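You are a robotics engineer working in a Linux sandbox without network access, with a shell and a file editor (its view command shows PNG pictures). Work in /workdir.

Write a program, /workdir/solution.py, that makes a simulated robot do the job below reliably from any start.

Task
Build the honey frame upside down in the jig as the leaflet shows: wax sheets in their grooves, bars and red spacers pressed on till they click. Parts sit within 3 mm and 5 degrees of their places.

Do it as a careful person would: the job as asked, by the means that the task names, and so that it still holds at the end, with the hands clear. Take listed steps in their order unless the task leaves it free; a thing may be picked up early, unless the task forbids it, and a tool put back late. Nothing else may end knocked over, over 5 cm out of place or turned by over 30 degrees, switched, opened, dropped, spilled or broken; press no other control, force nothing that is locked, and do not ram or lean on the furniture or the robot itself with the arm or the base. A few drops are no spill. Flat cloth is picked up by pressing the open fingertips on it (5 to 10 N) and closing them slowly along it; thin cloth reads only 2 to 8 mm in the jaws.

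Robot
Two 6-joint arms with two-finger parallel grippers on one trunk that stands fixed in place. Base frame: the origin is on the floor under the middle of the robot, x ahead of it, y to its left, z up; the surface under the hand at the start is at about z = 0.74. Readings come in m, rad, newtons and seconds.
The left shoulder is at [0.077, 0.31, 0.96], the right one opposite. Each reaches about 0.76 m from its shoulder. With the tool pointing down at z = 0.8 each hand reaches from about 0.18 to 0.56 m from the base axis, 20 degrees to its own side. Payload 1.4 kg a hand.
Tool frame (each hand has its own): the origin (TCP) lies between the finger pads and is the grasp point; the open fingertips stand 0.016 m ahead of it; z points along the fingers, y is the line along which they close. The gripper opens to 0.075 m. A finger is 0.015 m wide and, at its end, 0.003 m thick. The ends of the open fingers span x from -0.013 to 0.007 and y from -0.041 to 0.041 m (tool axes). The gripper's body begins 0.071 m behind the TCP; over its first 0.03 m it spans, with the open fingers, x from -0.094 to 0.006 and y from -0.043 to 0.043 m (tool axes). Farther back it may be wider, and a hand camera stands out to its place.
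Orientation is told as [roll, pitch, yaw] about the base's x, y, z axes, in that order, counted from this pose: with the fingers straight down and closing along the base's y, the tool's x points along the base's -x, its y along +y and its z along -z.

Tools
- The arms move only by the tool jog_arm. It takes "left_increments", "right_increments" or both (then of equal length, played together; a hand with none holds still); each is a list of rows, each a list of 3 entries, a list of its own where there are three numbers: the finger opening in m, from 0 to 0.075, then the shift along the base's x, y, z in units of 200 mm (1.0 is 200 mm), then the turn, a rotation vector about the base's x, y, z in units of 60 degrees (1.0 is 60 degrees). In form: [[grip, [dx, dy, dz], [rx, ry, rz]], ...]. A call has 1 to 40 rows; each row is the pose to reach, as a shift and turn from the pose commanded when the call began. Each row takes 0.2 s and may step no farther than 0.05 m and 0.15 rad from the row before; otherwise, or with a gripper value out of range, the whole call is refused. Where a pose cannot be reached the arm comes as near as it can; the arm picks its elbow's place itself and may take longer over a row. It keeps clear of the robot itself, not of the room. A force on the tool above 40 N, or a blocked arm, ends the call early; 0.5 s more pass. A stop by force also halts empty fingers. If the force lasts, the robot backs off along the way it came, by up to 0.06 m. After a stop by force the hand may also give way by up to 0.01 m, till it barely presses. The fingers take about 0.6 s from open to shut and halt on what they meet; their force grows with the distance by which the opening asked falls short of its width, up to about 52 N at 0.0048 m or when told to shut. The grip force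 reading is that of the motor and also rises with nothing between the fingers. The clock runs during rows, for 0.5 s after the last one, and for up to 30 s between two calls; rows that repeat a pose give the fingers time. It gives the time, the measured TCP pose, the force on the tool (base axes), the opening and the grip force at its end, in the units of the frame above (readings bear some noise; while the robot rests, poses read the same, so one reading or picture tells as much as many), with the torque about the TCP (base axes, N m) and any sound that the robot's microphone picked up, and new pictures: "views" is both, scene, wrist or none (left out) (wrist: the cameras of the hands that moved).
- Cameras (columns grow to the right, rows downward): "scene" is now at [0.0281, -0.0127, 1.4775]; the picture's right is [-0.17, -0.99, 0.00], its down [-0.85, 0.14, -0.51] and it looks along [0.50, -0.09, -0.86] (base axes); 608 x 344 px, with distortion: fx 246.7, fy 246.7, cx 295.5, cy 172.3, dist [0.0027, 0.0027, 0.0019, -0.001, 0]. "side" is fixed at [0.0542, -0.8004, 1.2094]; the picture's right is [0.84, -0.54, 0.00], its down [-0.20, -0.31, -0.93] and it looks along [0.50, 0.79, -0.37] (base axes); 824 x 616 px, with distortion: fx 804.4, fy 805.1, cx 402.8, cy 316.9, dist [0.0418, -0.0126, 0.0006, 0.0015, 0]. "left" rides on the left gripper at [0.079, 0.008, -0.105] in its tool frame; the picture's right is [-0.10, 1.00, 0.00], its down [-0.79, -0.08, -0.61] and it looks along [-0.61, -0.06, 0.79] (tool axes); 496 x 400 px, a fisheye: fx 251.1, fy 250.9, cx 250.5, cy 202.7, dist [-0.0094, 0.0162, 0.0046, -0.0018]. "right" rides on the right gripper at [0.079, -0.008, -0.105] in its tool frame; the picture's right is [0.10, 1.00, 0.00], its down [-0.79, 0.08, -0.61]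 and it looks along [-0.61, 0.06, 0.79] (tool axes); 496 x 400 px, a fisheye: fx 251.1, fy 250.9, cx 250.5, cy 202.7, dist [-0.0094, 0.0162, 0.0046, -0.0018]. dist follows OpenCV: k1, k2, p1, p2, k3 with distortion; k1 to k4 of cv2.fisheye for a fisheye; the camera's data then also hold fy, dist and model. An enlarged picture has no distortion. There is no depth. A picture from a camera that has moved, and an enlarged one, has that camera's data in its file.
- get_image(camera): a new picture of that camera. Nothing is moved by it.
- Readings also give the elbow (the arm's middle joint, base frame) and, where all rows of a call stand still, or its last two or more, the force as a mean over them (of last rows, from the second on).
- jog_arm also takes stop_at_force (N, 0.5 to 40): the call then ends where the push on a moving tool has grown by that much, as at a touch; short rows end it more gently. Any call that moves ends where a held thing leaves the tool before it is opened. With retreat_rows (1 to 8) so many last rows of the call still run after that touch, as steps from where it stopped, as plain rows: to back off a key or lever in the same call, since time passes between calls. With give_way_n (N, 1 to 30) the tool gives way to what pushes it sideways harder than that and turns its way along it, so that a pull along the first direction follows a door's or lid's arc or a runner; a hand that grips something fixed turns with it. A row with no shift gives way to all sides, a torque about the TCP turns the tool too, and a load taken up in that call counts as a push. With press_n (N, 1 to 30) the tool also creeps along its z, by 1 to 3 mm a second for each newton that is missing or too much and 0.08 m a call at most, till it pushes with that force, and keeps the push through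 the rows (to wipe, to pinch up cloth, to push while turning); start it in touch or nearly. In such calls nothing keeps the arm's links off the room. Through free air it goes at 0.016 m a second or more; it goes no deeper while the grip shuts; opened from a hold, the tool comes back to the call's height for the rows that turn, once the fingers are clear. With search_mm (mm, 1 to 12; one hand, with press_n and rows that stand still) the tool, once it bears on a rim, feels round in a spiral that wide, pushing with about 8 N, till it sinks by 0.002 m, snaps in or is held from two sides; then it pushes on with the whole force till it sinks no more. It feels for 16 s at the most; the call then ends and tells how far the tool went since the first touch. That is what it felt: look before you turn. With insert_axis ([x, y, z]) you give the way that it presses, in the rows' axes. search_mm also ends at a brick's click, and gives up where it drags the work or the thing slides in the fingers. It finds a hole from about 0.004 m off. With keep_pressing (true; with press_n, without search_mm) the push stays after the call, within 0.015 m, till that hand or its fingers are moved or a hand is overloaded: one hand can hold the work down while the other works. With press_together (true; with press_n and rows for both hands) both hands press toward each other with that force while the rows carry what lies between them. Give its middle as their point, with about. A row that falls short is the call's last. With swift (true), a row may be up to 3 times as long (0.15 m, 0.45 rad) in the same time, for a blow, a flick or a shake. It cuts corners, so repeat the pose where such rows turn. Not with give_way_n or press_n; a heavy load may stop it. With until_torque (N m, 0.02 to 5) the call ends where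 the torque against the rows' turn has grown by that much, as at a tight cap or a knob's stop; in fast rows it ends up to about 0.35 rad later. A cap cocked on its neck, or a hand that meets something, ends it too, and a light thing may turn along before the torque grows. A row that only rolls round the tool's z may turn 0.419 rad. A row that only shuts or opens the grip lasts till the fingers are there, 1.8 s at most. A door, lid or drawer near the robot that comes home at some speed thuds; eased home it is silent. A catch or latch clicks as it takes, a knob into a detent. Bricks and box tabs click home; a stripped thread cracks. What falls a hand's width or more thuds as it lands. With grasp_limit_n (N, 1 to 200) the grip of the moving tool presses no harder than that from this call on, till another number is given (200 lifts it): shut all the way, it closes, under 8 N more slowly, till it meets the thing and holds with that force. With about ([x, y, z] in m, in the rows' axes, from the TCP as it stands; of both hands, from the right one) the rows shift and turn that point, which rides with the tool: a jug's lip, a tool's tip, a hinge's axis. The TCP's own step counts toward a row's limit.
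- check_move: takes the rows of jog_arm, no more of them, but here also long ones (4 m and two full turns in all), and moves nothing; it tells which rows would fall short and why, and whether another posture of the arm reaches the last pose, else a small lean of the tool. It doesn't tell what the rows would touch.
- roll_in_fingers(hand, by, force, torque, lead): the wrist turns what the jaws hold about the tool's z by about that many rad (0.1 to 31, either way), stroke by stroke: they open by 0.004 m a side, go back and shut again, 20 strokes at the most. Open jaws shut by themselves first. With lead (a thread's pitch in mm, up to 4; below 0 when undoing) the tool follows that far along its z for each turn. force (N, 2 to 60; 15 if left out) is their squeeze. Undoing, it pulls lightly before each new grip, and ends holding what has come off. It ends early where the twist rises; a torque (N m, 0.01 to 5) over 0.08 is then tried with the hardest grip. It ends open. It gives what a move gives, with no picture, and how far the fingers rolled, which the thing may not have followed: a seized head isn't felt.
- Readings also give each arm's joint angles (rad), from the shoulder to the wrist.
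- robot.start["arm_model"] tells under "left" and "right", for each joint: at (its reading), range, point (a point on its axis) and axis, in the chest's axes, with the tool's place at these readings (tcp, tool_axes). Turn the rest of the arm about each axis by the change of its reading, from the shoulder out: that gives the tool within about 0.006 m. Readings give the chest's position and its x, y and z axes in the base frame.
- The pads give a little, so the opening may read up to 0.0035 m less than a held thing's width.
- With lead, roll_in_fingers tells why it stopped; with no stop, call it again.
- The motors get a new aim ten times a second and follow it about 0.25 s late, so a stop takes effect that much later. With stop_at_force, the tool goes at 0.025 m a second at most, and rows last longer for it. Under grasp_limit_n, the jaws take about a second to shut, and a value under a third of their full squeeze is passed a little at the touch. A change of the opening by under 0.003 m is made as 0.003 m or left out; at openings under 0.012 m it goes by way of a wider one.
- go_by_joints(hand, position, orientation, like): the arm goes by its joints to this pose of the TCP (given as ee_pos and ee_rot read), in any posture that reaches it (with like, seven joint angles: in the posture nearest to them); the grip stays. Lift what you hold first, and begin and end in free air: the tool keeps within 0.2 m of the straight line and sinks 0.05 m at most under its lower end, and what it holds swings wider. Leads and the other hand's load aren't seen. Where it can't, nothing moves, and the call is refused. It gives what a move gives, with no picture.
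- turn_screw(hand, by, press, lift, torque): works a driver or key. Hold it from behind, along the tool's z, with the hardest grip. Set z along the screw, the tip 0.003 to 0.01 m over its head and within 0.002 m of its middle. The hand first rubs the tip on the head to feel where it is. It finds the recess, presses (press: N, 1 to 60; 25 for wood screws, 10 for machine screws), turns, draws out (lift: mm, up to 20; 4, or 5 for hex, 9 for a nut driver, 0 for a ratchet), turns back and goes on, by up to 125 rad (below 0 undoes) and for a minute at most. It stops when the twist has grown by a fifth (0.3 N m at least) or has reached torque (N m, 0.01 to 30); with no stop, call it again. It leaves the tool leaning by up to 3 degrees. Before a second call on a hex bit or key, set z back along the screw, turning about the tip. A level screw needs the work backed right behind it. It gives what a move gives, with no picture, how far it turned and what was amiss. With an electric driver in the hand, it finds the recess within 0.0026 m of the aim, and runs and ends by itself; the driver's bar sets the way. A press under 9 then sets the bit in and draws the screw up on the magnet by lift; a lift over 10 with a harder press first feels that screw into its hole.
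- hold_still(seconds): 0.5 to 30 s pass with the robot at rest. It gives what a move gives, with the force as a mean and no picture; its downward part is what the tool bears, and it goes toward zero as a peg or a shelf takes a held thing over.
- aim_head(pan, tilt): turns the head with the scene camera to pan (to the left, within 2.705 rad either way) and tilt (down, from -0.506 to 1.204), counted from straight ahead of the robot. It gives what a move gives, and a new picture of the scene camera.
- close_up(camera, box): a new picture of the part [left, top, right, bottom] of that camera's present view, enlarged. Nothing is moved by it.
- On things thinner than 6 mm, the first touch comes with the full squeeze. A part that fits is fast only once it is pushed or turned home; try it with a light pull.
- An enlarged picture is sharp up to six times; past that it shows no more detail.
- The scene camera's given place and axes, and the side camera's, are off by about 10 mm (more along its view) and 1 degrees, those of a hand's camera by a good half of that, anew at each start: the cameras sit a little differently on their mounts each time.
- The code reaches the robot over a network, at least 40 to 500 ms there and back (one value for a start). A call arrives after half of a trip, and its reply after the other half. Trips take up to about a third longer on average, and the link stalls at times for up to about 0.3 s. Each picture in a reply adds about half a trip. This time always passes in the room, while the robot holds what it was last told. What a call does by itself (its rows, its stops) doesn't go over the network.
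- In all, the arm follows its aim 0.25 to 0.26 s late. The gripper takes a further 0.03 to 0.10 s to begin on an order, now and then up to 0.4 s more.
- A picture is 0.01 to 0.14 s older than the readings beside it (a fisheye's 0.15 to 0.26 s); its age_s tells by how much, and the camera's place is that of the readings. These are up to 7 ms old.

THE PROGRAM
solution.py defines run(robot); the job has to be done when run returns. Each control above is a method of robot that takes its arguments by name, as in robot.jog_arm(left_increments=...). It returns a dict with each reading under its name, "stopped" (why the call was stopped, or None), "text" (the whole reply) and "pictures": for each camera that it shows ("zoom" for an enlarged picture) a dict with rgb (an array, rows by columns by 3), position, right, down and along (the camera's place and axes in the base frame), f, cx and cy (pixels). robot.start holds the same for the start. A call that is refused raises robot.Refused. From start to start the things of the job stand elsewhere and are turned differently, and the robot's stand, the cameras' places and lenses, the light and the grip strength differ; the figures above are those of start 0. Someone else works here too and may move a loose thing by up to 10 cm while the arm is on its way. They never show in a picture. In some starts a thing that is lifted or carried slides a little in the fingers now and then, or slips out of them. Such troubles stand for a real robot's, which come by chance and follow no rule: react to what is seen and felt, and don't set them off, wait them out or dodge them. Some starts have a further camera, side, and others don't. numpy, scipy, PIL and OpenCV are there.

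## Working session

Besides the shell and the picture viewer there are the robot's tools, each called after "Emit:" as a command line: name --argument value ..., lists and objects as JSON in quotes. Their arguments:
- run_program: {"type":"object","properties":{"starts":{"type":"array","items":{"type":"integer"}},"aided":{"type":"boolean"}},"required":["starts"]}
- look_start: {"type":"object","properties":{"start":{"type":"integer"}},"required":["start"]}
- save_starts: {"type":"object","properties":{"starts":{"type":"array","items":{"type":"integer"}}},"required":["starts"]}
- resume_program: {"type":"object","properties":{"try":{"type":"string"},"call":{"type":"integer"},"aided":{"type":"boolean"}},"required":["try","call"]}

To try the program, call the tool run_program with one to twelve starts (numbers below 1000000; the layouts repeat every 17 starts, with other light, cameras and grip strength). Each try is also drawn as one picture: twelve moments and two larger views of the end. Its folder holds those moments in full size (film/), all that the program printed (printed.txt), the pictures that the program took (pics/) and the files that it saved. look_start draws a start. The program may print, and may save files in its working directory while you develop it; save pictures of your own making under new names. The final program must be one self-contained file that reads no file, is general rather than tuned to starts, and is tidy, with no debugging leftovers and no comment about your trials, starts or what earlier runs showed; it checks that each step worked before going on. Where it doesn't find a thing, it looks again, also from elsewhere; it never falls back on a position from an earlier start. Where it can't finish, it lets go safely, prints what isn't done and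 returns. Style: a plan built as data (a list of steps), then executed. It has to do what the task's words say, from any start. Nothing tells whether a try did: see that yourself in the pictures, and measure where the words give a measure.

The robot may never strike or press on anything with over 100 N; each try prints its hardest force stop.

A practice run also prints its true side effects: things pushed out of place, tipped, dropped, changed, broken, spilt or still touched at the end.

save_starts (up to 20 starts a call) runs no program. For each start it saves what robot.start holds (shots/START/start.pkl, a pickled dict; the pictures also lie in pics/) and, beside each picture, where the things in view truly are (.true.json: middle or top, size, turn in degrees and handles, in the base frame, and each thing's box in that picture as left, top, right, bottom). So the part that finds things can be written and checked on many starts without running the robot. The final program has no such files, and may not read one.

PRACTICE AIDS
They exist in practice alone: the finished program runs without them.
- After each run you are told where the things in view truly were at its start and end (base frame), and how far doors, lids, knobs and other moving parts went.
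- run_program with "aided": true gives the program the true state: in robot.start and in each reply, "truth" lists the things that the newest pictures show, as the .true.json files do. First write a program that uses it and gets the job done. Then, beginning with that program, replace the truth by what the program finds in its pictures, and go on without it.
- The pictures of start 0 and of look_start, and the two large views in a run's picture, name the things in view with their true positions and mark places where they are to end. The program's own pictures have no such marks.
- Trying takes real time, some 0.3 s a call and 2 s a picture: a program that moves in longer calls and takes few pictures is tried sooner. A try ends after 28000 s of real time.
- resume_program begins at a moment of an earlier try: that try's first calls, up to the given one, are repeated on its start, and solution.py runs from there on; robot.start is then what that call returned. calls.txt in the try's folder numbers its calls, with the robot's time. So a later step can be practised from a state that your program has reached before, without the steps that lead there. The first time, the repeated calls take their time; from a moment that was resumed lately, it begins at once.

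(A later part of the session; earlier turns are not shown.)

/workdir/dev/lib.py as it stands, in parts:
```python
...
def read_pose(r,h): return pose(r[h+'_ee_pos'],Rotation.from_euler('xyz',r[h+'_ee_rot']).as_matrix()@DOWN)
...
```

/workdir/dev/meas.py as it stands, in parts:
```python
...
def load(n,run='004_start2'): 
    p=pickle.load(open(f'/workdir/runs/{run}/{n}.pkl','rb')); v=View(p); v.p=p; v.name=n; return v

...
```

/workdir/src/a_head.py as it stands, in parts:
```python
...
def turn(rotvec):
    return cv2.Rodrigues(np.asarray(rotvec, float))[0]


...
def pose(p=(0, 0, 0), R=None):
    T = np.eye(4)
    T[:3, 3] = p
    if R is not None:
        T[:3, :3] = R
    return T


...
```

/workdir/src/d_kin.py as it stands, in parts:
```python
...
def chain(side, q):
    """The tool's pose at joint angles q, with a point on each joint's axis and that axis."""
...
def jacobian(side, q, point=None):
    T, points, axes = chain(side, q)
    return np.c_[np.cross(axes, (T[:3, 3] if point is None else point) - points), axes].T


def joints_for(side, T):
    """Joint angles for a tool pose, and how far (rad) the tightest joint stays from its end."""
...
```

```bash
cd /workdir && cat src/c_vision.py src/d_kin.py dev/lib.py
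```

```text
# ---------------------------------------------------------------- seeing

class View:
    """One picture with the pose of its camera."""

    def __init__(self, picture, T=None):
        self.rgb = np.asarray(picture["rgb"])[..., :3]
        self.smooth = cv2.GaussianBlur(self.rgb.astype(np.float32), (0, 0), 0.8)
        self.size = vec(self.rgb.shape[1], self.rgb.shape[0])
        self.f = vec(picture["f"], picture.get("fy", picture["f"]))
        self.centre = vec(picture["cx"], picture["cy"]) - 0.5
        self.fisheye = picture.get("model") == "fisheye"
        self.dist = np.r_[np.asarray(picture.get("dist", ()), float), np.zeros(5)][:5]
        axes = np.array([picture[k] for k in ("right", "down", "along")], float).T
        self.told = pose(picture["position"], Rotation.from_matrix(axes).as_matrix())
        self.T = self.told.copy() if T is None else T.copy()

    def project(self, points):
        """Pixels of points in space, and whether each lies in the picture."""
        p = (np.atleast_2d(points) - self.T[:3, 3]) @ self.T[:3, :3]
        k = self.dist
        if self.fisheye:
            r = np.maximum(np.hypot(p[:, 0], p[:, 1]), 1e-9)
            angle = np.arctan2(r, p[:, 2])
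            a = np.minimum(angle, 1.3) ** 2
            q = p[:, :2] * (angle * (1 + a * (k[0] + a * (k[1] + a * (k[2] + a * k[3])))) / r)[:, None]
            ok = angle < 1.0
        else:
            q = p[:, :2] / np.maximum(p[:, 2:], 1e-3)
            ok = (p[:, 2] > 1e-3) & (np.abs(q).max(1) < 2.5)
            x, y = np.clip(q, -3, 3).T
            a = x * x + y * y
            q = q * (1 + a * (k[0] + a * (k[1] + a * k[4])))[:, None] + np.c_[
                2 * k[2] * x * y + k[3] * (a + 2 * x * x), k[2] * (a + 2 * y * y) + 2 * k[3] * x * y]
        uv = q * self.f + self.centre
        return uv, ok & (uv > 3).all(1) & (uv < self.size - 4).all(1)

    def rays(self, uv):
        """Directions in space of pixels."""
        q = ((np.atleast_2d(uv) - self.centre) / self.f).reshape(-1, 1, 2)
        if self.fisheye:
            q = cv2.fisheye.undistortPoints(q, np.eye(3), self.dist[:4])
        elif self.dist.any():
            q = cv2.undistortPoints(q, np.eye(3), self.dist)
        return unit(np.c_[q.reshape(-1, 2), np.ones(len(q))]) @ self.T[:3, :3].T

    def on_level(self, uv, z):
        """Where the rays of pixels meet the level plane at height z."""
        d = self.rays(uv)
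        return self.T[:3, 3] + d * ((z - self.T[2, 3]) / np.minimum(d[:, 2], -1e-3))[:, None]

    def colours(self, uv):
        flat = uv.reshape(len(uv), -1, 2).astype(np.float32)
        found = cv2.remap(self.smooth, flat, None, cv2.INTER_LINEAR, borderMode=cv2.BORDER_REPLICATE)
        return found.reshape(*uv.shape[:-1], 3)


def tint(rgb):
    """Log brightness and two log colour ratios; their steps do not depend on the light."""
    r, g, b = np.moveaxis(np.log(np.asarray(rgb, np.float32) + 4), -1, 0)
    return np.stack([(r + g + b) / 3, 1.8 * (r - g), 1.2 * (g - b)], -1)


MATERIALS = list(COLOURS)
TINTS = np.array([tint(c) if c else [np.nan] * 3 for c in COLOURS.values()])
UNKNOWN, MASK = MATERIALS.index("unknown"), MATERIALS.index("mask")


def cast(origin, rays, bodies):
    """Distance, material and surface normal at the first hit of each ray."""
    far = np.where(rays[:, 2] < -1e-3, (TABLE_Z - origin[2]) / np.minimum(rays[:, 2], -1e-3), 9.0)
    ground = origin + rays * far[:, None]
    bare = (far < 9) & (ground[:, 0] > 0.2) & (ground[:, 0] < 0.70) & (np.abs(ground[:, 1]) < 0.65)
    material = np.where(bare, MATERIALS.index("table"), UNKNOWN)
    normal = np.tile(Z, (len(rays), 1))
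    for body in bodies:
        R = body.T[:3, :3]
        o, local = (origin - body.T[:3, 3]) @ R, rays @ R
        for piece in body.pieces:
            towards = piece.middle - o
            near = np.flatnonzero(towards @ towards - np.maximum(local @ towards, 0) ** 2 < piece.radius ** 2)
            if not len(near):
                continue
            slope = local[near] @ piece.planes[:, :3].T
            t = -(piece.planes[:, :3] @ o + piece.planes[:, 3]) / np.where(slope == 0, 1e-12, slope)
            entries = np.where(slope < 0, t, -9)
            enter, leave = entries.max(1), np.where(slope >= 0, t, 9).min(1)
            hit = (enter < leave) & (enter > 0) & (enter < far[near])
            k = near[hit]
            far[k], material[k] = enter[hit], MATERIALS.index(piece.material)
            normal[k] = piece.planes[entries[hit].argmax(1), :3] @ R.T
    return far, material, normal


class Edges:
    """Points on the visible edges of a body in a view, with the picture's steps across each."""

    def __init__(self, view, body, bodies, spacing=5.0):
        self.view, self.body = view, body
        eye = view.T[:3, 3]
        a, b = apply(body.T, body.ends[:, 0]), apply(body.T, body.ends[:, 1])
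        span = np.linalg.norm(np.cross(b - a, unit(a + b - 2 * eye)), axis=1)
        pixels = span * view.f[0] / np.maximum(np.linalg.norm((a + b) / 2 - eye, axis=1), 0.1)
        counts = np.where(pixels < 5, 0, np.clip(np.sqrt(pixels * 30) / spacing, 1, 40)).astype(int)
        self.edge = np.repeat(np.arange(len(a)), counts)
        part = (np.arange(len(self.edge)) - np.repeat(np.cumsum(counts) - counts, counts) + 1) / (counts[self.edge] + 1)
        self.local = body.ends[self.edge, 0] + part[:, None] * np.diff(body.ends, axis=1)[self.edge, 0]
        points = apply(body.T, self.local)
        self.uv, inside = view.project(points)
        along = unit(view.project(points + unit(b - a)[self.edge] * 1e-4)[0] - self.uv)
        self.across = np.c_[-along[:, 1], along[:, 0]]
        self.keep(inside & (points[:, 2] > TABLE_Z + 1.5 * MM))
        self.expected = np.zeros((len(self.uv), 3))
        if len(self.uv):
            self.foresee(bodies)

    def keep(self, which):
        for name in ("edge", "local", "uv", "across", "expected"):
            if hasattr(self, name):
                setattr(self, name, getattr(self, name)[which])

    def foresee(self, bodies):
        """Keeps the points where two different surfaces meet and works out the step between them."""
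        eye, n = self.view.T[:3, 3], len(self.uv)
        uv = np.concatenate([self.uv + k * self.across for k in (-2.2, -0.2, 0.2, 2.2)])
        far, material, normal = cast(eye, self.view.rays(uv), bodies)
        far, material, normal = far.reshape(4, n), material.reshape(4, n), normal.reshape(4, n, 3)
        distance = np.linalg.norm(apply(self.body.T, self.local) - eye, axis=1)
        seen = np.abs(far[1:3].min(0) - distance) < 1.0 * MM + distance / self.view.f[0]
        shade = TINTS[material]
        shade[..., 0] += 0.45 * (np.maximum(normal[..., 2], -0.3) - 1)
        same = material[1:] == material[:-1]
        flat = same & ((normal[1:] * normal[:-1]).sum(-1) > 0.97)
        alone = np.where(same[1], flat[0] & flat[2], same[0] & same[2])
        self.expected = shade[2] - shade[1]
        self.keep(seen & ~flat[1] & alone & (material != MASK).all(0))

    def measure(self, reach):
        """Finds the steps within reach pixels of each point and rates how well they suit it."""
        t = np.arange(-reach - 3, reach + 4, dtype=float)
        line = self.uv[:, None] + t[None, :, None] * self.across[:, None]
        along = np.c_[self.across[:, 1], -self.across[:, 0]][:, None]
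        colour = sum(self.view.colours(line + k * along) for k in (-1.5, 0, 1.5)) / 3
        steep = np.linalg.norm(colour[:, 2:] - colour[:, :-2], axis=2)
        before, here, after = steep[:, 1:-3], steep[:, 2:-2], steep[:, 3:-1]
        tints = tint(colour)
        step = tints[:, 5:-1] - tints[:, 1:-5]
        strength = np.linalg.norm(step, axis=2)
        size = np.linalg.norm(self.expected, axis=1)[:, None]
        vague = ~(size > 0.12)
        agree = (unit(step) * unit(np.nan_to_num(self.expected))[:, None]).sum(2)
        quality = np.where(vague, 0.35 * np.minimum(strength / 0.2, 1) ** 2,
                           np.clip((agree - 0.3) / 0.5, 0, 1) * np.minimum(strength / np.where(vague, 1, 0.4 * size), 1) ** 2)
        framed = ((line > 2) & (line < self.view.size - 3)).all(2)[:, 3:-3]
        quality *= (here >= before) & (here > after) & (here > 3) & framed
        offset = t[3:-3] + 0.5 * (after - before) / np.maximum(2 * here - before - after, 1e-6)
        best = np.argsort(-quality, axis=1)[:, :3 + reach // 6]
        self.quality, self.offset = (np.take_along_axis(v, best, 1) for v in (quality, offset))
        self.worth = np.where(vague[:, 0], 0.35, 1.0)
        self.share = 1 / np.sqrt(np.maximum(np.bincount(self.edge)[self.edge] / 3, 1))

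    def slide(self):
        """How far each point has moved across its edge since it was measured."""
        return ((self.view.project(apply(self.body.T, self.local))[0] - self.uv) * self.across).sum(1)

    def slopes(self, freedoms):
        """Pixels across the edge for a unit of each freedom."""
        points = apply(self.body.T, self.local)
        uv = self.view.project(points)[0]
        g = np.stack([((self.view.project(points + e * 1e-5)[0] - uv) * self.across).sum(1) for e in np.eye(3)], 1) * 1e5
        return np.hstack([((self.body in f.movers) - (self.view in f.movers))
                          * np.c_[g, np.cross(points - f.pivot, g)] @ f.basis for f in freedoms])

    def matches(self, width):
        return self.quality * np.exp(-0.5 * ((self.slide()[:, None] - self.offset) / width) ** 2)


class Freedom:
    """A way in which views and bodies may be off together; basis holds one twist per unit of doubt."""

    def __init__(self, movers, pivot, basis):
        self.movers, self.pivot = list(movers), np.array(pivot, float)
        self.basis = np.diag(basis) if np.ndim(basis) == 1 else np.array(basis)
        self.basis = self.basis[:, self.basis.any(0)]
        self.used = np.zeros(self.basis.shape[1])
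        self.spread = None

    def move(self, step):
        self.used += step
        motion = screw(self.basis @ step, self.pivot)
        for mover in self.movers:
            mover.T = motion @ mover.T


def doubt(mm, degrees):
    return np.r_[np.broadcast_to(mm, 3) * MM, np.broadcast_to(degrees, 3) * DEG]


def move_all(freedoms, step):
    for f, part in zip(freedoms, np.split(step, np.cumsum([len(f.used) for f in freedoms]))):
        f.move(part)


def search(groups, freedoms, reach):
    """Tries many poses at once and moves to the one at which most edges match."""
    rng = np.random.default_rng(0)
    J = np.vstack([g.slopes(freedoms) for g in groups]).astype(np.float32)
    used = np.concatenate([f.used for f in freedoms])
    weight = np.concatenate([g.share for g in groups]).astype(np.float32)
    t = np.arange(-reach - 1, reach + 2)
    rows = np.arange(len(J)) * len(t)
    centres, spread = np.zeros((1, len(used))), np.eye(len(used))
    for width in (reach / 6, reach / 9, reach / 14, reach / 22, reach / 35, 1.0):
        width = max(width, 1.0)
        table = np.vstack([(g.quality[..., None] * np.exp(-0.5 * ((t - g.offset[..., None]) / width) ** 2)).max(1)
                           for g in groups]).astype(np.float32)
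        table[:, [0, -1]] = 0
        trials = centres[rng.integers(len(centres), size=2500)] + rng.normal(size=(2500, len(used))) @ spread
        trials = np.vstack([centres, trials])
        at = np.clip(np.rint(trials.astype(np.float32) @ J.T).astype(np.int32) + reach + 1, 0, len(t) - 1)
        score = table.ravel()[at + rows] @ weight - 0.004 * weight.sum() * ((trials + used) ** 2).sum(1)
        centres = trials[np.argsort(-score)[:25]]
        stiffness = np.eye(len(used)) * 4 + J.T @ J / (len(J) * (0.45 * width) ** 2)
        spread = np.linalg.cholesky(np.linalg.inv(stiffness)).T
    move_all(freedoms, centres[0])


def settle(groups, freedoms, widths):
    """Least squares on the nearest suitable steps."""
    for width in widths:
        H = np.eye(sum(len(f.used) for f in freedoms))
        pull = -np.concatenate([f.used for f in freedoms])
        for g in groups:
            J, match = g.slopes(freedoms), g.matches(width)
            match = match / (match.sum(1, keepdims=True) + 0.15)
            weight = g.share * g.worth / (0.6 * width) ** 2
            H += J.T @ (J * (weight * match.sum(1))[:, None])
            pull += J.T @ (weight * (match * (g.offset - g.slide()[:, None])).sum(1))
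        move_all(freedoms, np.linalg.solve(H, pull))
    cover, k = np.linalg.inv(H), 0
    for f in freedoms:
        n = len(f.used)
        f.spread = f.basis @ cover[k:k + n, k:k + n] @ f.basis.T
        k += n


def edge_groups(views, targets, bodies, spacing=5.0):
    groups = (Edges(v, b, bodies + v.hides, spacing) for v in views for b in targets)
    return [g for g in groups if len(g.uv)]


def fit(views, targets, bodies, freedoms, wide=True):
    """Moves the freedoms till the targets' edges lie on the pictures' edges; gives the matches."""
    if wide:
        groups = edge_groups(views, targets, bodies, 7.0)
        if groups:
            swing = np.concatenate([np.linalg.norm(g.slopes(freedoms), axis=1) for g in groups])
            reach = int(np.clip(2.5 * np.percentile(swing, 85), 8, 110))
            for g in groups:
                g.measure(reach)
            search(groups, freedoms, reach)
            settle(groups, freedoms, (3.0, 2.0, 1.5) if reach > 25 else (1.5,))
    for widths in ((2.2, 1.6, 1.2), (1.2, 0.9, 0.8)):
        groups = edge_groups(views, targets, bodies)
        for g in groups:
            g.measure(7)
        settle(groups, freedoms, widths)
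    return groups


def agreement(groups, bodies=None):
    """The share of the foreseen edge points that were found, and their number."""
    groups = [g for g in groups if bodies is None or g.body in bodies]
    found = sum(g.matches(1.2).max(1).sum() for g in groups)
    return found / max(sum(g.worth.sum() for g in groups), 1.0), found


# ---------------------------------------------------------------- the arms' geometry

DOWN = np.diag([-1.0, 1.0, -1.0])
UPPER_ARM, FOREARM, WRIST_LINK, WRIST_TO_TCP = 0.264, vec(0.245, 0, 0.06), 0.074, vec(0.044, 0, 0.166)
LIMITS = np.array([(-2.5, 2.5), (-1.53, 2.05), (-1.53, 1.48), (-3.1, -0.04), (-1.53, 1.53), (-2.05, 2.05)])


def chain(side, q):
    """The tool's pose at joint angles q, with a point on each joint's axis and that axis."""
    hub = vec(0.06, 0.3 * side, 0.96)
    R1 = turn(Z * q[0])
    R2, R3, R4 = (R1 @ turn(Y * angle) for angle in np.cumsum(q[1:4]))
    R5 = R4 @ turn(X * q[4])
    R = R5 @ turn(Z * q[5]) @ DOWN
    shoulder = hub + R1[:, 0] * 0.02
    elbow = shoulder + R2[:, 2] * UPPER_ARM
    knuckle = elbow + R3 @ FOREARM
    wrist = knuckle - R4[:, 2] * WRIST_LINK
    return (pose(wrist + R @ WRIST_TO_TCP, R), np.array([hub, shoulder, elbow, knuckle, wrist, wrist]),
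            np.array([Z, R1[:, 1], R1[:, 1], R1[:, 1], R4[:, 0], R5[:, 2]]))


def jacobian(side, q, point=None):
    T, points, axes = chain(side, q)
    return np.c_[np.cross(axes, (T[:3, 3] if point is None else point) - points), axes].T


def joints_for(side, T):
    """Joint angles for a tool pose, and how far (rad) the tightest joint stays from its end."""
    wrist = T[:3, 3] - T[:3, :3] @ WRIST_TO_TCP - vec(0.06, 0.3 * side, 0.96)
    swing = np.arctan2(wrist[1], wrist[0])
    R = turn(-Z * swing) @ T[:3, :3] @ DOWN
    pitch = np.arctan2(R[0, 2], R[2, 2])
    out = np.hypot(wrist[0], wrist[1]) - 0.02 + WRIST_LINK * np.sin(pitch)
    up = wrist[2] + WRIST_LINK * np.cos(pitch)
    fore = np.linalg.norm(FOREARM)
    cosine = (out ** 2 + up ** 2 - UPPER_ARM ** 2 - fore ** 2) / (2 * UPPER_ARM * fore)
    bend = np.arccos(np.clip(cosine, -1, 1))
    lift = np.arctan2(out, up) - np.arctan2(fore * np.sin(bend), UPPER_ARM + fore * np.cos(bend))
    elbow = bend - np.arctan2(FOREARM[0], FOREARM[2])
    q = vec(swing, lift, elbow, pitch - lift - elbow, np.arcsin(np.clip(-R[1, 2], -1, 1)), np.arctan2(R[1, 0], R[1, 1]))
    room = min((q - LIMITS[:, 0]).min(), (LIMITS[:, 1] - q).min())
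    return q, min(room, (0.96 - cosine) * 1.2)
import sys,pickle,time,glob,json
for _f in sorted(glob.glob('/workdir/src/[a-y]_*.py')): exec(compile(open(_f).read(),_f,'exec'))
View.hides=[]
np.set_printoptions(precision=2,suppress=True,linewidth=170)
def draw(v,groups,scale=2,gain=1.2):
    im=cv2.resize(np.clip(v.rgb*gain,0,255).astype(np.uint8),None,fx=scale,fy=scale,interpolation=cv2.INTER_CUBIC)
    for g in groups:
        if g.view is not v: continue
        uv=v.project(apply(g.body.T,g.local))[0]; m=g.matches(1.2).max(1)/g.worth if hasattr(g,'quality') else np.zeros(len(uv))
        for u,k in zip(uv,m):
            cv2.circle(im,tuple(np.rint(((u+0.5)*scale-0.5)*16).astype(int)),18,(0,60,255) if k>0.4 else (255,0,60),-1,cv2.LINE_AA,4)
    return im
def tile(ims,n,out):
    h=max(i.shape[0] for i in ims); w=max(i.shape[1] for i in ims); W=np.zeros((h*((len(ims)+n-1)//n),w*n,3),np.uint8)
    for k,i in enumerate(ims): W[(k//n)*h:(k//n)*h+i.shape[0],(k%n)*w:(k%n)*w+i.shape[1]]=i
    cv2.imwrite(out,W[...,::-1])
def read_pose(r,h): return pose(r[h+'_ee_pos'],Rotation.from_euler('xyz',r[h+'_ee_rot']).as_matrix()@DOWN)
def true_things(s):
    seen={}
    for f in glob.glob(f'/workdir/shots/{s%17}/pics/*.true.json'):
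        for th in json.load(open(f))['things']: seen[(th['name'],tuple(th['centre']))]=th
    return [seen[k] for k in sorted(seen)]
def true_world(s):
    th=true_things(s); y0=min(t['centre'][1] for t in th if t['name']=='side bar')-0.285
    B=[Body('bench',BENCH,pose((.465,y0,.74)))]
    for t in th:
        sh={'frame spacer':SPACER,'grooved top bar':TOP_BAR,'side bar':SIDE_BAR,'thin bottom bar':BOTTOM_BAR,'wax foundation sheet':SHEET}.get(t['name'])
        if sh: B.append(Body(t['name'],sh,pose((*t['centre'][:2],t['foot_top_z'][0]),turn(Z*(t['yaw']+90)*DEG))))
    return B
```

```bash
cd /workdir && cat /tmp/plan.py; cat solution.py
```

```text
exec(open('/workdir/dev/lib.py').read())
def outline(body,step=0.006):
    pts=[np.linspace(a,b,int(np.linalg.norm(b-a)/step)+2) for a,b in body.ends]
    return np.vstack(pts)
def cloud(body):
    if not hasattr(body,'cl'): body.cl=outline(body)
    return apply(body.T,body.cl)
def dist(points,body):
    p=apply(inverse(body.T),points); best=9
    for pc in body.pieces:
        near=p[np.linalg.norm(p-pc.middle,axis=1)<pc.radius+0.03]
        if len(near): best=min(best,(near@pc.planes[:,:3].T+pc.planes[:,3]).max(1).min())
    return best
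HB=[Body('f',FINGERS[k]) for k in BOTH]+[Body('p',PALM+LENS)]
def clear(side,q,T,w,obs):
    for b,k in zip(HB,(-1,1,0)): b.T=T@pose((0,k*w/2,0))
    hp=np.vstack([cloud(b) for b in HB]); op=np.vstack([cloud(b) for b in obs]); op=op[np.linalg.norm(op-T[:3,3],axis=1)<0.32]
    c=min([dist(hp,b) for b in obs]+[dist(op,b) for b in HB]+[cloud(HB[2])[:,2].min()-.74])
    P=chain(side,q)[1]
    for p in (P[3],P[4],(P[2]+P[3])/2): c=min(c,np.linalg.norm(op-p,axis=1).min()-0.045,p[2]-.785)
    return c
def grasp(point,close,tilt):
    "tool y along close; tilt>0 lowers the camera"
    R=np.c_[np.cross(close,-Z),close,-Z]
    return pose(point,turn(-np.array(close)*tilt*DEG)@R)
def study(name,y0,src,dst,grasps,up_src,up_dst,obs_src,obs_dst,w,w2):
    res=[]
    for side in BOTH:
        for lab,G in grasps:
            Ts=[src@G,shifted(src@G,Z*up_src),dst@G,shifted(dst@G,Z*up_dst)]
            sol=[joints_for(side,T) for T in Ts]; room=min(s[1] for s in sol)
            if room<0.02: continue
            c=min(clear(side,sol[0][0],Ts[0],w,obs_src),clear(side,sol[2][0],Ts[2],w2,obs_dst))
            if c>0.002: res.append((round(min(room/0.25,c/0.008),2),side,lab,round(room,2),round(c*1e3,1)))
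    res.sort(reverse=True); print(name,y0,len(res),[tuple(map(lambda v: float(v) if isinstance(v,np.floating) else v,r)) for r in res[:3]])
if __name__=='__main__':
  for y0 in (-.13,-.08,-.03,.02,.07):
    J=pose((.465,y0,.74)); at=lambda x,y,z:J@pose(vec(x,y,z)*MM)
    bench=Body('b',BENCH,J); top=Body('t',TOP_BAR,at(0,0,20)); rack=[Body('s',SIDE_BAR,at(75,y,6)) for y in(285,335,385)]; wax=[Body('w',SHEET,at(x,-355,6)) for x in(-15,45)]
    seats=[Body('s',SIDE_BAR,at(0,y,20)) for y in(-173.75,0,173.75)]
    gs=[((n,t,h),grasp((0,0,h*MM),c,t)) for n,c in(('+x',X),('-x',-X),('+y',Y),('-y',-Y)) for t in range(-80,91,10) for h in(80,100,120,132)]
    for i in range(3):
        for k in range(3):
            if i==0 or k==0: study(f'side slot{k} seat{i}',y0,rack[k].T,seats[i].T,gs,.035,.03,[bench]+(rack[:k+1] if i==0 and k else rack[k:]),[bench,top]+wax+seats[:i+1],.04,.035)
    gs=[((n,t,y),grasp((0,y*MM,.104),c,t)) for n,c in(('+x',X),('-x',-X)) for t in range(-80,91,10) for y in(-60,-40,-20,0,20,40,60)]
    for y in(86.9,-86.9):
        d=Body('w',SHEET,at(0,y,32)); study(f'sheet {y}',y0,wax[0].T,d.T,gs,.03,.135,[bench]+wax,[bench,top,d]+seats,.025,.02)
exec(open('/workdir/dev/lib.py').read())
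def run(robot):
    rng=np.random.default_rng(1); log=[]; last=robot.start
    y0=[t for t in last['truth'] if t['name']=='wax foundation sheet'][0]['centre'][1]+0.355
    for h,side in(('left',1),('right',-1)):
        cmd=read_pose(last,h); qc=joints_for(side,cmd)[0]
        def path(qs,**kw):
            nonlocal cmd,qc,last
            rows=[]
            for q in qs:
                g=gap(cmd,chain(side,q)[0]); rows.append([0.075,list(g[:3]/0.2),list(g[3:]/(np.pi/3))])
            last=robot.jog_arm(**{h+'_increments':rows},**kw); qc=qs[-1]; cmd=chain(side,qc)[0]
            log.append(dict(h=h,qc=qc,r=last,kind=kind))
            print(h,kind,(joints_for(side,read_pose(last,h))[0]-qc)*1e3,gap(cmd,read_pose(last,h))[:3]*1e3,last['stopped'])
        def to(q,**kw):
            n=int(np.abs(q-qc).sum()/0.12)+2; n=min(n,36)
            path([qc+(q-qc)*i/n for i in range(1,n+1)]+[q]*2,**kw)
        kind='park'; to(joints_for(side,pose((0.28,side*0.35,0.98),turn(-Y*.3)@DOWN))[0])
        k=0
        while k<12:
            T=pose((rng.uniform(.3,.55),y0+side*rng.uniform(-.02,.2),rng.uniform(.9,1.0)),turn(X*-side*rng.uniform(-.2,.8))@turn(-Y*rng.uniform(0,.7))@turn(Z*rng.uniform(-1.6,1.6))@DOWN)
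            q,room=joints_for(side,T)
            cam=apply(T,(.085,0,-.115))
            if room<0.15 or np.abs(q-qc).sum()>3.5 or cam[2]<0.93: continue
            look=T[:3,:3]@unit(vec(-.4,0,.9)); hit=cam+look*(0.76-cam[2])/look[2]
            if look[2]>-.4 or abs(hit[0]-.48)>.08 or abs(hit[1]-y0)>.25: continue
            k+=1; kind='move'; to(q,views='wrist')
            if k%2:
                kind='dither'; hold=1+(k//2)%2; n=16 if hold==1 else 12
                path([q+(-1)**i*0.016*(1-i/n) for i in range(n) for _ in range(hold)]+[q]*2,views='wrist')
        kind='park'; to(joints_for(side,pose((0.28,side*0.35,0.98),turn(-Y*.3)@DOWN))[0])
    pickle.dump((dict(robot.start),log),open('log.pkl','wb'))
```

View /workdir/start0/pics/000_side.png

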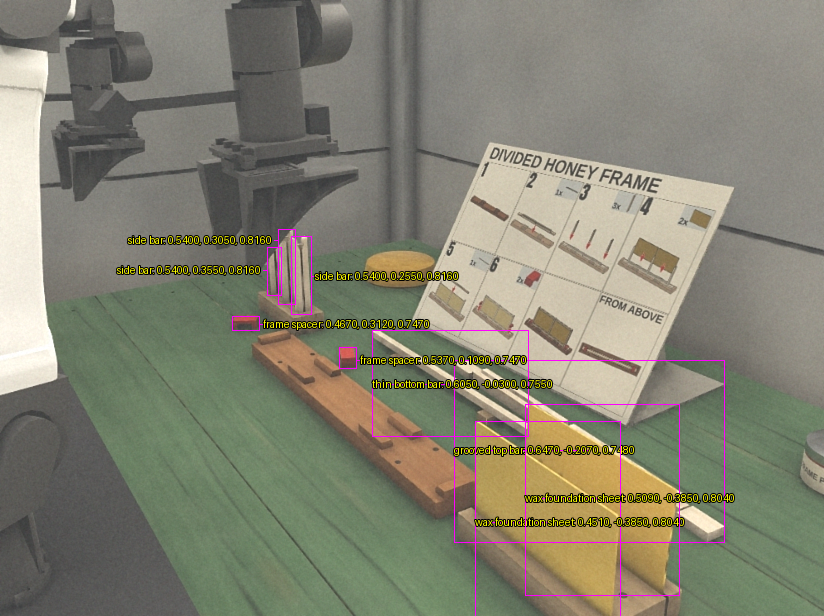

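View /workdir/start0/pics/000_scene.png

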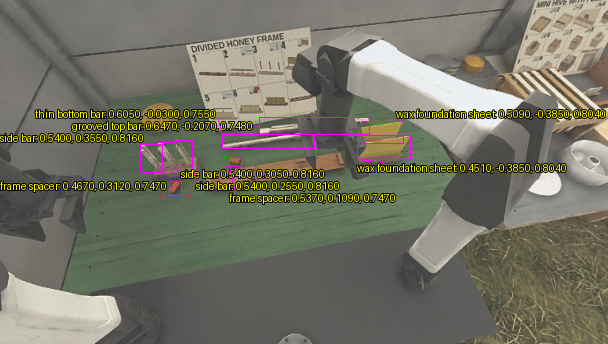

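```bash
cd /workdir && cp /tmp/plan.py dev/plan0.py && cat > solution.py <<'EOF'
exec(open('/workdir/dev/lib.py').read())
def run(robot):
    log=[]; last=robot.start; h,side='right',-1
    cmd=read_pose(last,h); qc=joints_for(side,cmd)[0]; kind=''
    def path(qs,g0=0.0,**kw):
        nonlocal cmd,qc,last
        rows=[]
        for q in qs:
            g=gap(cmd,chain(side,q)[0]); rows.append([g0,list(g[:3]/0.2),list(g[3:]/(np.pi/3))])
        last=robot.jog_arm(**{h+'_increments':rows},**kw); qc=qs[-1]; cmd=chain(side,qc)[0]
        log.append(dict(h=h,qc=qc,r=last,kind=kind))
        if last['stopped']: print(kind,last['stopped'],last['text'][:300])
    def to(q,**kw):
        n=int(np.abs(q-qc).sum()/0.12)+2; n=min(n,36)
        path([qc+(q-qc)*i/n for i in range(1,n+1)]+[q]*2,**kw)
    for k,R in enumerate([DOWN,turn(-Y*.6)@DOWN,turn(X*.6)@DOWN,turn(X*-.5)@turn(Z*1.2)@DOWN]):
        p=vec(0.33,-0.2,0.74)-R[:,2]*0.016
        kind='free'; to(joints_for(side,pose(p+Z*.08,R))[0]); to(joints_for(side,pose(p+Z*.012,R))[0])
        q=qc
        path([q+(-1)**i*0.016*(1-i/16) for i in range(16)]+[q]*2)
        kind=f'press{k}'
        for d in range(4,-45,-4):
            to(joints_for(side,pose(p+Z*d*MM,R))[0])
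            f=vec(*last[h+'_wrist_force'])
            print(k,d,gap(cmd,read_pose(last,h))*[1e3,1e3,1e3,57,57,57],f)
            if np.linalg.norm(f)>22: break
        kind='up'; to(joints_for(side,pose(p+Z*.08,R))[0])
    pickle.dump(log,open('log.pkl','wb'))
EOF
```

```text
(no output)
```

Emit:
run_program --starts '[2]'

```text
start 2: the program ran to its end; ended at 105 s after 52 calls; force stops 0; side effects: none; picture: runs/008_start2/film.png
truly, at the start (base frame, m): grooved top bar middle [0.555, 0.039, 0.748], turned -86.0 degrees; wax foundation sheet middle [0.451, -0.335, 0.804], turned -90.0 degrees; wax foundation sheet middle [0.509, -0.335, 0.804], turned -90.0 degrees; side bar middle [0.54, 0.405, 0.816], turned -90.0 degrees; side bar middle [0.54, 0.355, 0.816], turned -90.0 degrees; side bar middle [0.54, 0.305, 0.816], turned -90.0 degrees; thin bottom bar middle [0.605, 0.02, 0.755], turned -90.0 degrees; frame spacer middle [0.388, 0.475, 0.747], turned 145.0 degrees; frame spacer middle [0.301, 0.296, 0.747], turned -119.0 degrees
truly, at the end (base frame, m): grooved top bar middle [0.555, 0.039, 0.748], turned -86.0 degrees; wax foundation sheet middle [0.454, -0.336, 0.804], turned -90.0 degrees; wax foundation sheet middle [0.509, -0.335, 0.804], turned -90.0 degrees; side bar middle [0.54, 0.405, 0.816], turned -90.0 degrees; side bar middle [0.54, 0.355, 0.816], turned -90.0 degrees; side bar middle [0.54, 0.305, 0.816], turned -90.0 degrees; thin bottom bar middle [0.605, 0.02, 0.755], turned -90.0 degrees; frame spacer middle [0.388, 0.475, 0.747], turned 145.0 degrees; frame spacer middle [0.301, 0.296, 0.747], turned -119.0 degrees
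0 4 [ 1.    0.7   3.7   0.11 -0.17  0.11] [-0.3 -1.5  1.9]
0 0 [ 1.6   0.6   4.1   0.11 -0.17  0.11] [-0.6  0.6  1.9]
0 -4 [ 2.5   0.9   4.    0.11 -0.28  0.11] [-1.2  0.3  1.8]
0 -8 [ 2.7   0.6   7.7   0.11 -0.28  0.  ] [-0.3 -0.3  6.7]
0 -12 [ 2.7   0.6  11.6   0.11 -0.28  0.  ] [-0.7 -0.9  8.7]
0 -16 [ 2.7   0.6  15.5   0.11 -0.28  0.  ] [-1.6 -0.5 11.7]
0 -20 [ 2.6   0.7  19.4   0.11 -0.28  0.  ] [-2.7 -0.8 14.1]
0 -24 [ 2.7   0.6  23.2   0.11 -0.17  0.  ] [-3.9 -1.5 18.2]
0 -28 [ 2.7   0.7  27.1   0.11  0.   -0.  ] [-3.2 -2.6 21.7]
1 4 [-1.47  0.3   0.69  0.24  0.46  0.33] [0.1 0.3 1.3]
1 0 [-1.37  1.    1.79  0.19  0.4   0.53] [-1.6 -0.6  6.1]
1 -4 [-1.37  0.6   5.39  0.14  0.    0.38] [-8.  -2.2 19. ]
1 -8 [-1.27  0.3   8.99  0.19 -0.11  0.41] [-12.5  -3.7  27.4]
2 4 [-2.2  -0.17  1.39  0.   -0.11  0.8 ] [-1.1  0.3  1.1]
2 0 [-2.2  -0.67  1.49  0.06  0.    0.68] [-0.3 -0.2  1.5]
2 -4 [ 1.   -0.47  2.39  0.01 -0.91  0.68] [-1.   0.2  2. ]
2 -8 [ 1.2  -0.57  6.19  0.01 -0.91  0.68] [-3.7 -1.   6.2]
2 -12 [ 1.3  -0.57  9.89  0.01 -0.91  0.68] [-6.1 -1.3  8.4]
2 -16 [ 1.6  -0.27 13.79  0.12 -0.8   0.68] [-5.4 -0.4  9.1]
2 -20 [ 2.1  -0.07 17.59  0.23 -0.91  0.69] [-6.7 -0.1 11.5]
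2 -24 [ 4.    0.33 21.29  0.41 -1.08  0.69] [-7.7 -1.3 15. ]
2 -28 [ 5.9   0.43 25.19  0.75 -1.31  0.64] [-7.3 -2.  16.6]
2 -32 [ 7.3   1.73 28.69  0.92 -1.48  0.7 ] [-9.  -2.8 19.6]
2 -36 [ 8.6   2.03 32.39  1.21 -1.65  0.59] [-8.8 -3.3 21.5]
3 4 [-2.4  -0.07  2.36 -0.22  0.18  0.15] [-1.3 -0.9  2.7]
3 0 [-2.3  -0.17  6.26 -0.23  0.29  0.1 ] [-2.9 -1.5  3.6]
3 -4 [-2.3   0.03 10.06 -0.48  0.29  0.15] [-2.4 -0.6  6.1]
3 -8 [-1.9  -0.17 13.86 -0.93  0.26  0.48] [-1.4  0.6  8.4]
3 -12 [-1.5   0.13 17.66 -1.27  0.47  0.62] [-2.8  0.7 10.2]
3 -16 [-1.3   0.53 21.46 -1.68  0.53  0.9 ] [-2.2  1.7 11.7]
3 -20 [-1.4   1.03 25.06 -2.    0.5   1.16] [-1.7  2.  12.7]
3 -24 [-1.4   1.13 28.96 -2.47  0.71  1.33] [-2.5  2.9 15.2]
3 -28 [-1.5   1.33 32.66 -3.03  0.72  1.78] [-2.8  5.5 16.3]
3 -32 [-1.5   1.43 36.56 -3.15  0.87  1.84] [-3.2  5.4 18.7]
3 -36 [-1.7   1.23 40.36 -3.76  1.02  2.18] [-3.2  5.6 20.6]
3 -40 [-1.6   1.43 44.16 -4.25  1.32  2.41] [-3.6  6.4 21.5]
```

```bash
cd /workdir && cat > /tmp/k.py <<'EOF'
exec(open('/workdir/dev/lib.py').read())
log=pickle.load(open('runs/008_start2/log.pkl','rb'))
for e in log:
    if e['kind'].startswith('press'):
        r=e['r']; q=joints_for(-1,read_pose(r,'right'))[0]
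        w=np.r_[r['right_wrist_force'],r['right_ft_torque']]
        tau=-jacobian(-1,q).T@w
        print(e['kind'],np.round((e['qc']-q)*1e3).astype(int),tau)
EOF
python /tmp/k.py
```

```text
press0 [ -1  10   4 -11  -1  -1] [ 0.35  0.35 -0.08 -0.28  0.19 -0.1 ]
press0 [  0  10   7 -13  -1  -2] [-0.24  0.4   0.05 -0.21 -0.14  0.01]
press0 [  0   9   9 -12   0  -2] [-0.22  0.22 -0.27 -0.38 -0.14 -0.01]
press0 [  1  20  11 -25   0  -1] [ 0.04  1.72  0.69 -0.38 -0.04 -0.02]
press0 [  1  31  13 -39   0  -1] [ 0.2   2.15  0.71 -0.59 -0.02 -0.02]
press0 [  1  43  14 -52   0  -1] [ 0.02  2.81  0.78 -0.88 -0.14  0.02]
press0 [  1  56  15 -65   0  -1] [ 0.01  3.28  0.66 -1.2  -0.15  0.03]
press0 [  1  66  18 -80  -1  -1] [ 0.03  4.11  0.59 -1.71 -0.18 -0.05]
press0 [  1  76  22 -97  -2  -1] [ 0.4   5.06  1.11 -1.85 -0.03 -0.1 ]
press1 [  2   8   0 -12 -10  -3] [-0.12  0.33  0.3   0.12 -0.08 -0.02]
press1 [  0  13   1 -18 -10  -5] [-0.03  1.14  0.26  0.08  0.04 -0.02]
press1 [ -2  34  -4 -28  -4  -3] [-0.26  3.12 -0.33 -0.2   0.12 -0.08]
press1 [ -1  55  -5 -45  -5  -5] [-0.3   4.3  -0.98 -0.5   0.23 -0.11]
press2 [ -1   6  -3 -10   0 -15] [-0.21  0.03 -0.37 -0.3  -0.13  0.03]
press2 [  1   6  -2 -13  -1 -16] [ 0.05  0.29 -0.01 -0.15 -0.14  0.06]
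press2 [  0  12  -3  -1   0 -14] [-0.19  0.34 -0.18 -0.25 -0.17 -0.01]
press2 [  0  24  -2 -15   0 -15] [-0.09  0.96 -0.79 -0.87 -0.37 -0.01]
press2 [  0  37  -2 -27   0 -15] [-0.21  1.08 -1.52 -1.4  -0.52  0.02]
press2 [  0  48   1 -43  -2 -15] [-0.42  1.4  -1.16 -1.29 -0.76  0.04]
press2 [  0  61   0 -53  -4 -15] [-0.61  1.81 -1.41 -1.6  -0.97  0.08]
press2 [  0  70   5 -65  -7 -15] [-0.38  2.6  -1.39 -1.86 -1.17  0.08]
press2 [  3  80   9 -76 -13 -17] [-0.14  3.22 -0.95 -1.73 -1.24  0.04]
press2 [  0  91  11 -84 -16 -14] [-0.11  3.71 -1.29 -2.13 -1.42  0.04]
press2 [  1 102  11 -92 -21 -14] [ 0.02  4.37 -0.91 -2.05 -1.57 -0.01]
press3 [-5  8 -6 -7  0  3] [ 0.15  0.48 -0.33 -0.5   0.08  0.08]
press3 [ -4  17  -5 -20  -1   2] [ 0.13  0.36 -0.92 -0.95  0.03  0.12]
press3 [ -6  25  -2 -34   2   4] [-0.04  1.17 -0.42 -1.05  0.16  0.09]
press3 [ -8  31   1 -47   9   3] [-0.28  2.09  0.33 -0.98  0.33  0.03]
press3 [-10  35   8 -65  12   3] [-0.43  2.34  0.03 -1.4   0.28  0.09]
press3 [-13  41  12 -80  17   3] [-0.65  2.97  0.55 -1.35  0.39  0.06]
press3 [-17  48  14 -92  22   4] [-0.69  3.33  0.81 -1.36  0.49  0.01]
press3 [ -19   53   20 -111   26    5] [-1.    3.97  0.92 -1.68  0.53  0.06]
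press3 [ -24   59   21 -124   34    5] [-1.76  4.57  1.54 -1.5   0.35  0.08]
press3 [ -25   68   22 -138   34    5] [-1.77  5.11  1.52 -1.87  0.53  0.09]
press3 [ -28   72   24 -154   41    5] [-1.81  5.6   1.63 -2.11  0.64  0.06]
press3 [ -30   76   31 -174   45    4] [-2.07  5.86  1.71 -2.22  0.58  0.07]
```

```bash
cd /workdir && cat > /tmp/k.py <<'EOF'
exec(open('/workdir/dev/lib.py').read())
log=pickle.load(open('runs/008_start2/log.pkl','rb'))
for e in log:
    if e['kind'].startswith('press'):
        r=e['r']; q=joints_for(-1,read_pose(r,'right'))[0]
        w=np.r_[r['right_wrist_force'],r['right_ft_torque']]
        J=jacobian(-1,q); T=read_pose(r,'right')
        wk=-np.linalg.solve(J.T,(e['qc']-q)*[80,80,80,10,10,10])
        print(e['kind'],w,np.cross(T[:3,2]*.016,w[:3]),wk,r.get('right_mean force'))
print(log[8]['r']['text'])
EOF
python /tmp/k.py
```

```text
press0 [-0.3  -1.5   1.9   0.    0.02  0.03] [-0.02  0.   -0.  ] [-0.34  0.07  2.89 -0.03 -0.1   0.01] [-0.4, -0.2, 1.63]
press0 [-0.6   0.6   1.9  -0.02  0.03  0.02] [0.01 0.01 0.  ] [ 0.81  0.2   3.08 -0.08  0.19  0.03] [-0.65, -0.32, 1.81]
press0 [-1.2   0.3   1.8  -0.01  0.05  0.02] [0.   0.02 0.  ] [ 1.81  0.61  2.87 -0.18  0.43  0.04] [-0.59, -0.32, 1.8]
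press0 [-0.3  -0.3   6.7  -0.02  0.01  0.01] [-0.  0. -0.] [ 0.74 -0.03  5.93 -0.09  0.16  0.01] [-0.54, -0.66, 6.38]
press0 [-0.7  -0.9   8.7   0.01  0.01 -0.02] [-0.01  0.01 -0.  ] [-0.76 -0.51  9.21 -0.01 -0.21 -0.01] [-2.05, -0.65, 8.97]
press0 [-1.6  -0.5  11.7  -0.02  0.   -0.04] [-0.01  0.02  0.  ] [-2.39 -1.03 12.51  0.07 -0.62 -0.04] [-2.04, -0.94, 12.58]
press0 [-2.7  -0.8  14.1  -0.03 -0.06 -0.06] [-0.01  0.04  0.  ] [-4.32 -1.53 15.85  0.16 -1.1  -0.06] [-2.34, -1.21, 14.53]
press0 [-3.9  -1.5  18.2  -0.01 -0.05 -0.01] [-0.02  0.06  0.  ] [-4.79 -1.87 18.9   0.19 -1.21 -0.07] [-3.07, -1.58, 18.05]
press0 [-3.2  -2.6  21.7  -0.02  0.02 -0.01] [-0.04  0.05  0.  ] [-4.95 -1.97 21.95  0.16 -1.23 -0.07] [-3.36, -1.67, 20.87]
press1 [0.1  0.3  1.3  0.02 0.06 0.05] [ 0.   -0.01  0.  ] [-0.71 -1.51  4.3   0.24  0.36  0.12] [0.25, 0.08, 2.27]
press1 [-1.6  -0.6   6.1   0.03  0.11  0.02] [-0.01 -0.03 -0.01] [-1.59 -0.8   7.17  0.06  0.5   0.06] [-1.44, -1.02, 6.62]
press1 [-8.   -2.2  19.    0.07  0.14  0.03] [-0.03 -0.07 -0.02] [-6.57 -2.18 17.1   0.19  0.42  0.06] [-7.59, -2.08, 18.58]
press1 [-12.5   -3.7   27.4    0.1    0.17   0.01] [-0.05 -0.08 -0.03] [-9.96 -4.14 27.86  0.38  0.83  0.12] [-11.78, -3.75, 27.5]
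press2 [-1.1   0.3   1.1  -0.01  0.02  0.03] [0.01 0.01 0.01] [-2.08 -0.09  2.04 -0.18 -0.43 -0.05] [-1.07, 0.06, 1.72]
press2 [-0.3  -0.2   1.5   0.03  0.02 -0.02] [0.01 0.   0.  ] [-1.42 -0.86  1.93 -0.05 -0.26  0.03] [-1.1, 0.34, 1.65]
press2 [-1.    0.2   2.   -0.04 -0.05  0.05] [0.02 0.01 0.01] [-3.24  0.01  3.24 -0.3  -0.81 -0.28] [-1.38, 0.4, 2.6]
press2 [-3.7  -1.    6.2  -0.07 -0.18  0.03] [0.04 0.05 0.03] [-4.79 -0.12  7.08 -0.64 -1.17 -0.41] [-3.21, -0.46, 6.33]
press2 [-6.1  -1.3   8.4  -0.08 -0.25  0.01] [0.06 0.08 0.05] [-6.66 -0.08 10.9  -1.01 -1.6  -0.6 ] [-5.06, -1.07, 8.7]
press2 [-5.4  -0.4   9.1  -0.03 -0.25  0.04] [0.08 0.07 0.05] [-7.17 -0.3  14.39 -1.28 -1.71 -0.57] [-6.53, -1.23, 10.7]
press2 [-6.7  -0.1  11.5  -0.09 -0.32  0.03] [0.1  0.09 0.06] [-9.31 -0.24 18.18 -1.63 -2.21 -0.81] [-6.35, -1.34, 12.76]
press2 [-7.7  -1.3  15.   -0.06 -0.41  0.03] [0.12 0.1  0.07] [-8.87 -0.58 21.12 -1.84 -2.11 -0.68] [-7.89, -1.88, 14.9]
press2 [-7.3  -2.   16.6  -0.06 -0.51  0.02] [0.13 0.09 0.07] [-8.98 -1.46 24.14 -1.96 -2.13 -0.63] [-8.28, -1.96, 17.53]
press2 [-9.   -2.8  19.6  -0.07 -0.57  0.05] [0.14 0.11 0.08] [-9.8  -0.72 27.13 -2.33 -2.33 -0.69] [-9.07, -2.99, 19.74]
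press2 [-8.8  -3.3  21.5  -0.05 -0.67  0.08] [0.16 0.11 0.08] [-11.35  -0.98  30.34  -2.57  -2.68  -0.88] [-9.09, -2.88, 21.24]
press3 [-1.3  -0.9   2.7   0.11 -0.04 -0.05] [-0.03  0.02 -0.01] [-3.81 -1.88  1.93  0.64 -0.7   0.49] [-1.44, -0.95, 2.49]
press3 [-2.9  -1.5   3.6   0.09 -0.02 -0.04] [-0.05  0.04 -0.02] [-4.32 -2.54  4.38  1.01 -0.79  0.53] [-2.53, -1.41, 3.76]
press3 [-2.4  -0.6   6.1   0.1   0.01 -0.06] [-0.06  0.03 -0.02] [-4.56 -2.05  6.37  1.08 -0.81  0.52] [-2.29, -0.87, 6.87]
press3 [-1.4   0.6   8.4   0.13  0.   -0.03] [-0.06  0.02 -0.01] [-4.88 -1.64  8.16  1.14 -0.84  0.57] [-1.4, 0.84, 8.27]
press3 [-2.8   0.7  10.2   0.14  0.02 -0.06] [-0.07  0.04 -0.02] [-2.95  0.73  9.51  0.73 -0.4   0.26] [-2.75, 0.79, 10.34]
press3 [-2.2   1.7  11.7   0.14  0.   -0.04] [-0.07  0.03 -0.02] [-2.53  2.23 11.08  0.56 -0.26  0.17] [-2.47, 1.45, 11.16]
press3 [-1.7   2.   12.7   0.15  0.02 -0.03] [-0.08  0.02 -0.01] [-3.49  2.57 12.95  0.69 -0.4   0.28] [-2.72, 1.83, 13.75]
press3 [-2.5   2.9  15.2   0.14  0.01 -0.05] [-0.09  0.03 -0.02] [-2.27  4.63 14.3   0.36 -0.1   0.05] [-2.32, 3.55, 15.0]
press3 [-2.8   5.5  16.3   0.18 -0.01 -0.02] [-0.06  0.04 -0.02] [-3.14  5.33 15.9   0.38 -0.22  0.16] [-2.9, 4.65, 16.97]
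press3 [-3.2   5.4  18.7   0.16 -0.02 -0.03] [-0.08  0.04 -0.03] [-3.91  4.79 18.2   0.73 -0.34  0.25] [-2.99, 4.79, 19.21]
press3 [-3.2   5.6  20.6   0.18  0.02 -0.04] [-0.1   0.04 -0.03] [-3.92  5.96 19.58  0.61 -0.29  0.22] [-3.12, 6.1, 20.89]
press3 [-3.6   6.4  21.5   0.19  0.04 -0.04] [-0.1   0.05 -0.03] [-2.18  8.51 20.61  0.16  0.11 -0.09] [-3.16, 6.91, 21.59]
clock: 19.9
left_ee_pos: [0.2413, 0.489, 0.9959]
left_ee_rot: [0.016, -0.007, 0.003]
left_wrist_force: [0.9, 0.2, 0.2]
left_mean force: [0.0, -0.01, -0.2]
left_ft_torque: [-0.03, -0.02, 0.03]
left_gripper_width: 0.0749
left_grip_force: 0.0
left_joint angles: [-0.695, 0.07, 0.0, 1.688, 1.368, 1.578, -0.691]
left_elbow: [0.09, 0.3252, 1.223]
right_ee_pos: [0.3327, -0.1994, 0.7555]
right_ee_rot: [0.002, -0.005, 0.0]
right_wrist_force: [-1.6, -0.5, 11.7]
right_mean force: [-2.04, -0.94, 12.58]
right_ft_torque: [-0.02, 0.0, -0.04]
right_gripper_width: 0.0
right_grip_force: 45.3
right_joint angles: [0.307, 0.565, 0.0, 2.079, 0.49, 1.571, 0.307]
right_elbow: [0.2139, -0.2509, 1.183]
right joints allow a turn about the tool's z of: [1.745, -2.443]
chest position: [-0.0003, -0.0, 0.96]
chest axes: [[1.0, 0.0, 0.0001], [0.0, 1.0, -0.0001], [-0.0001, 0.0001, 1.0]]
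head pan, tilt: [0.178, 1.058]
```

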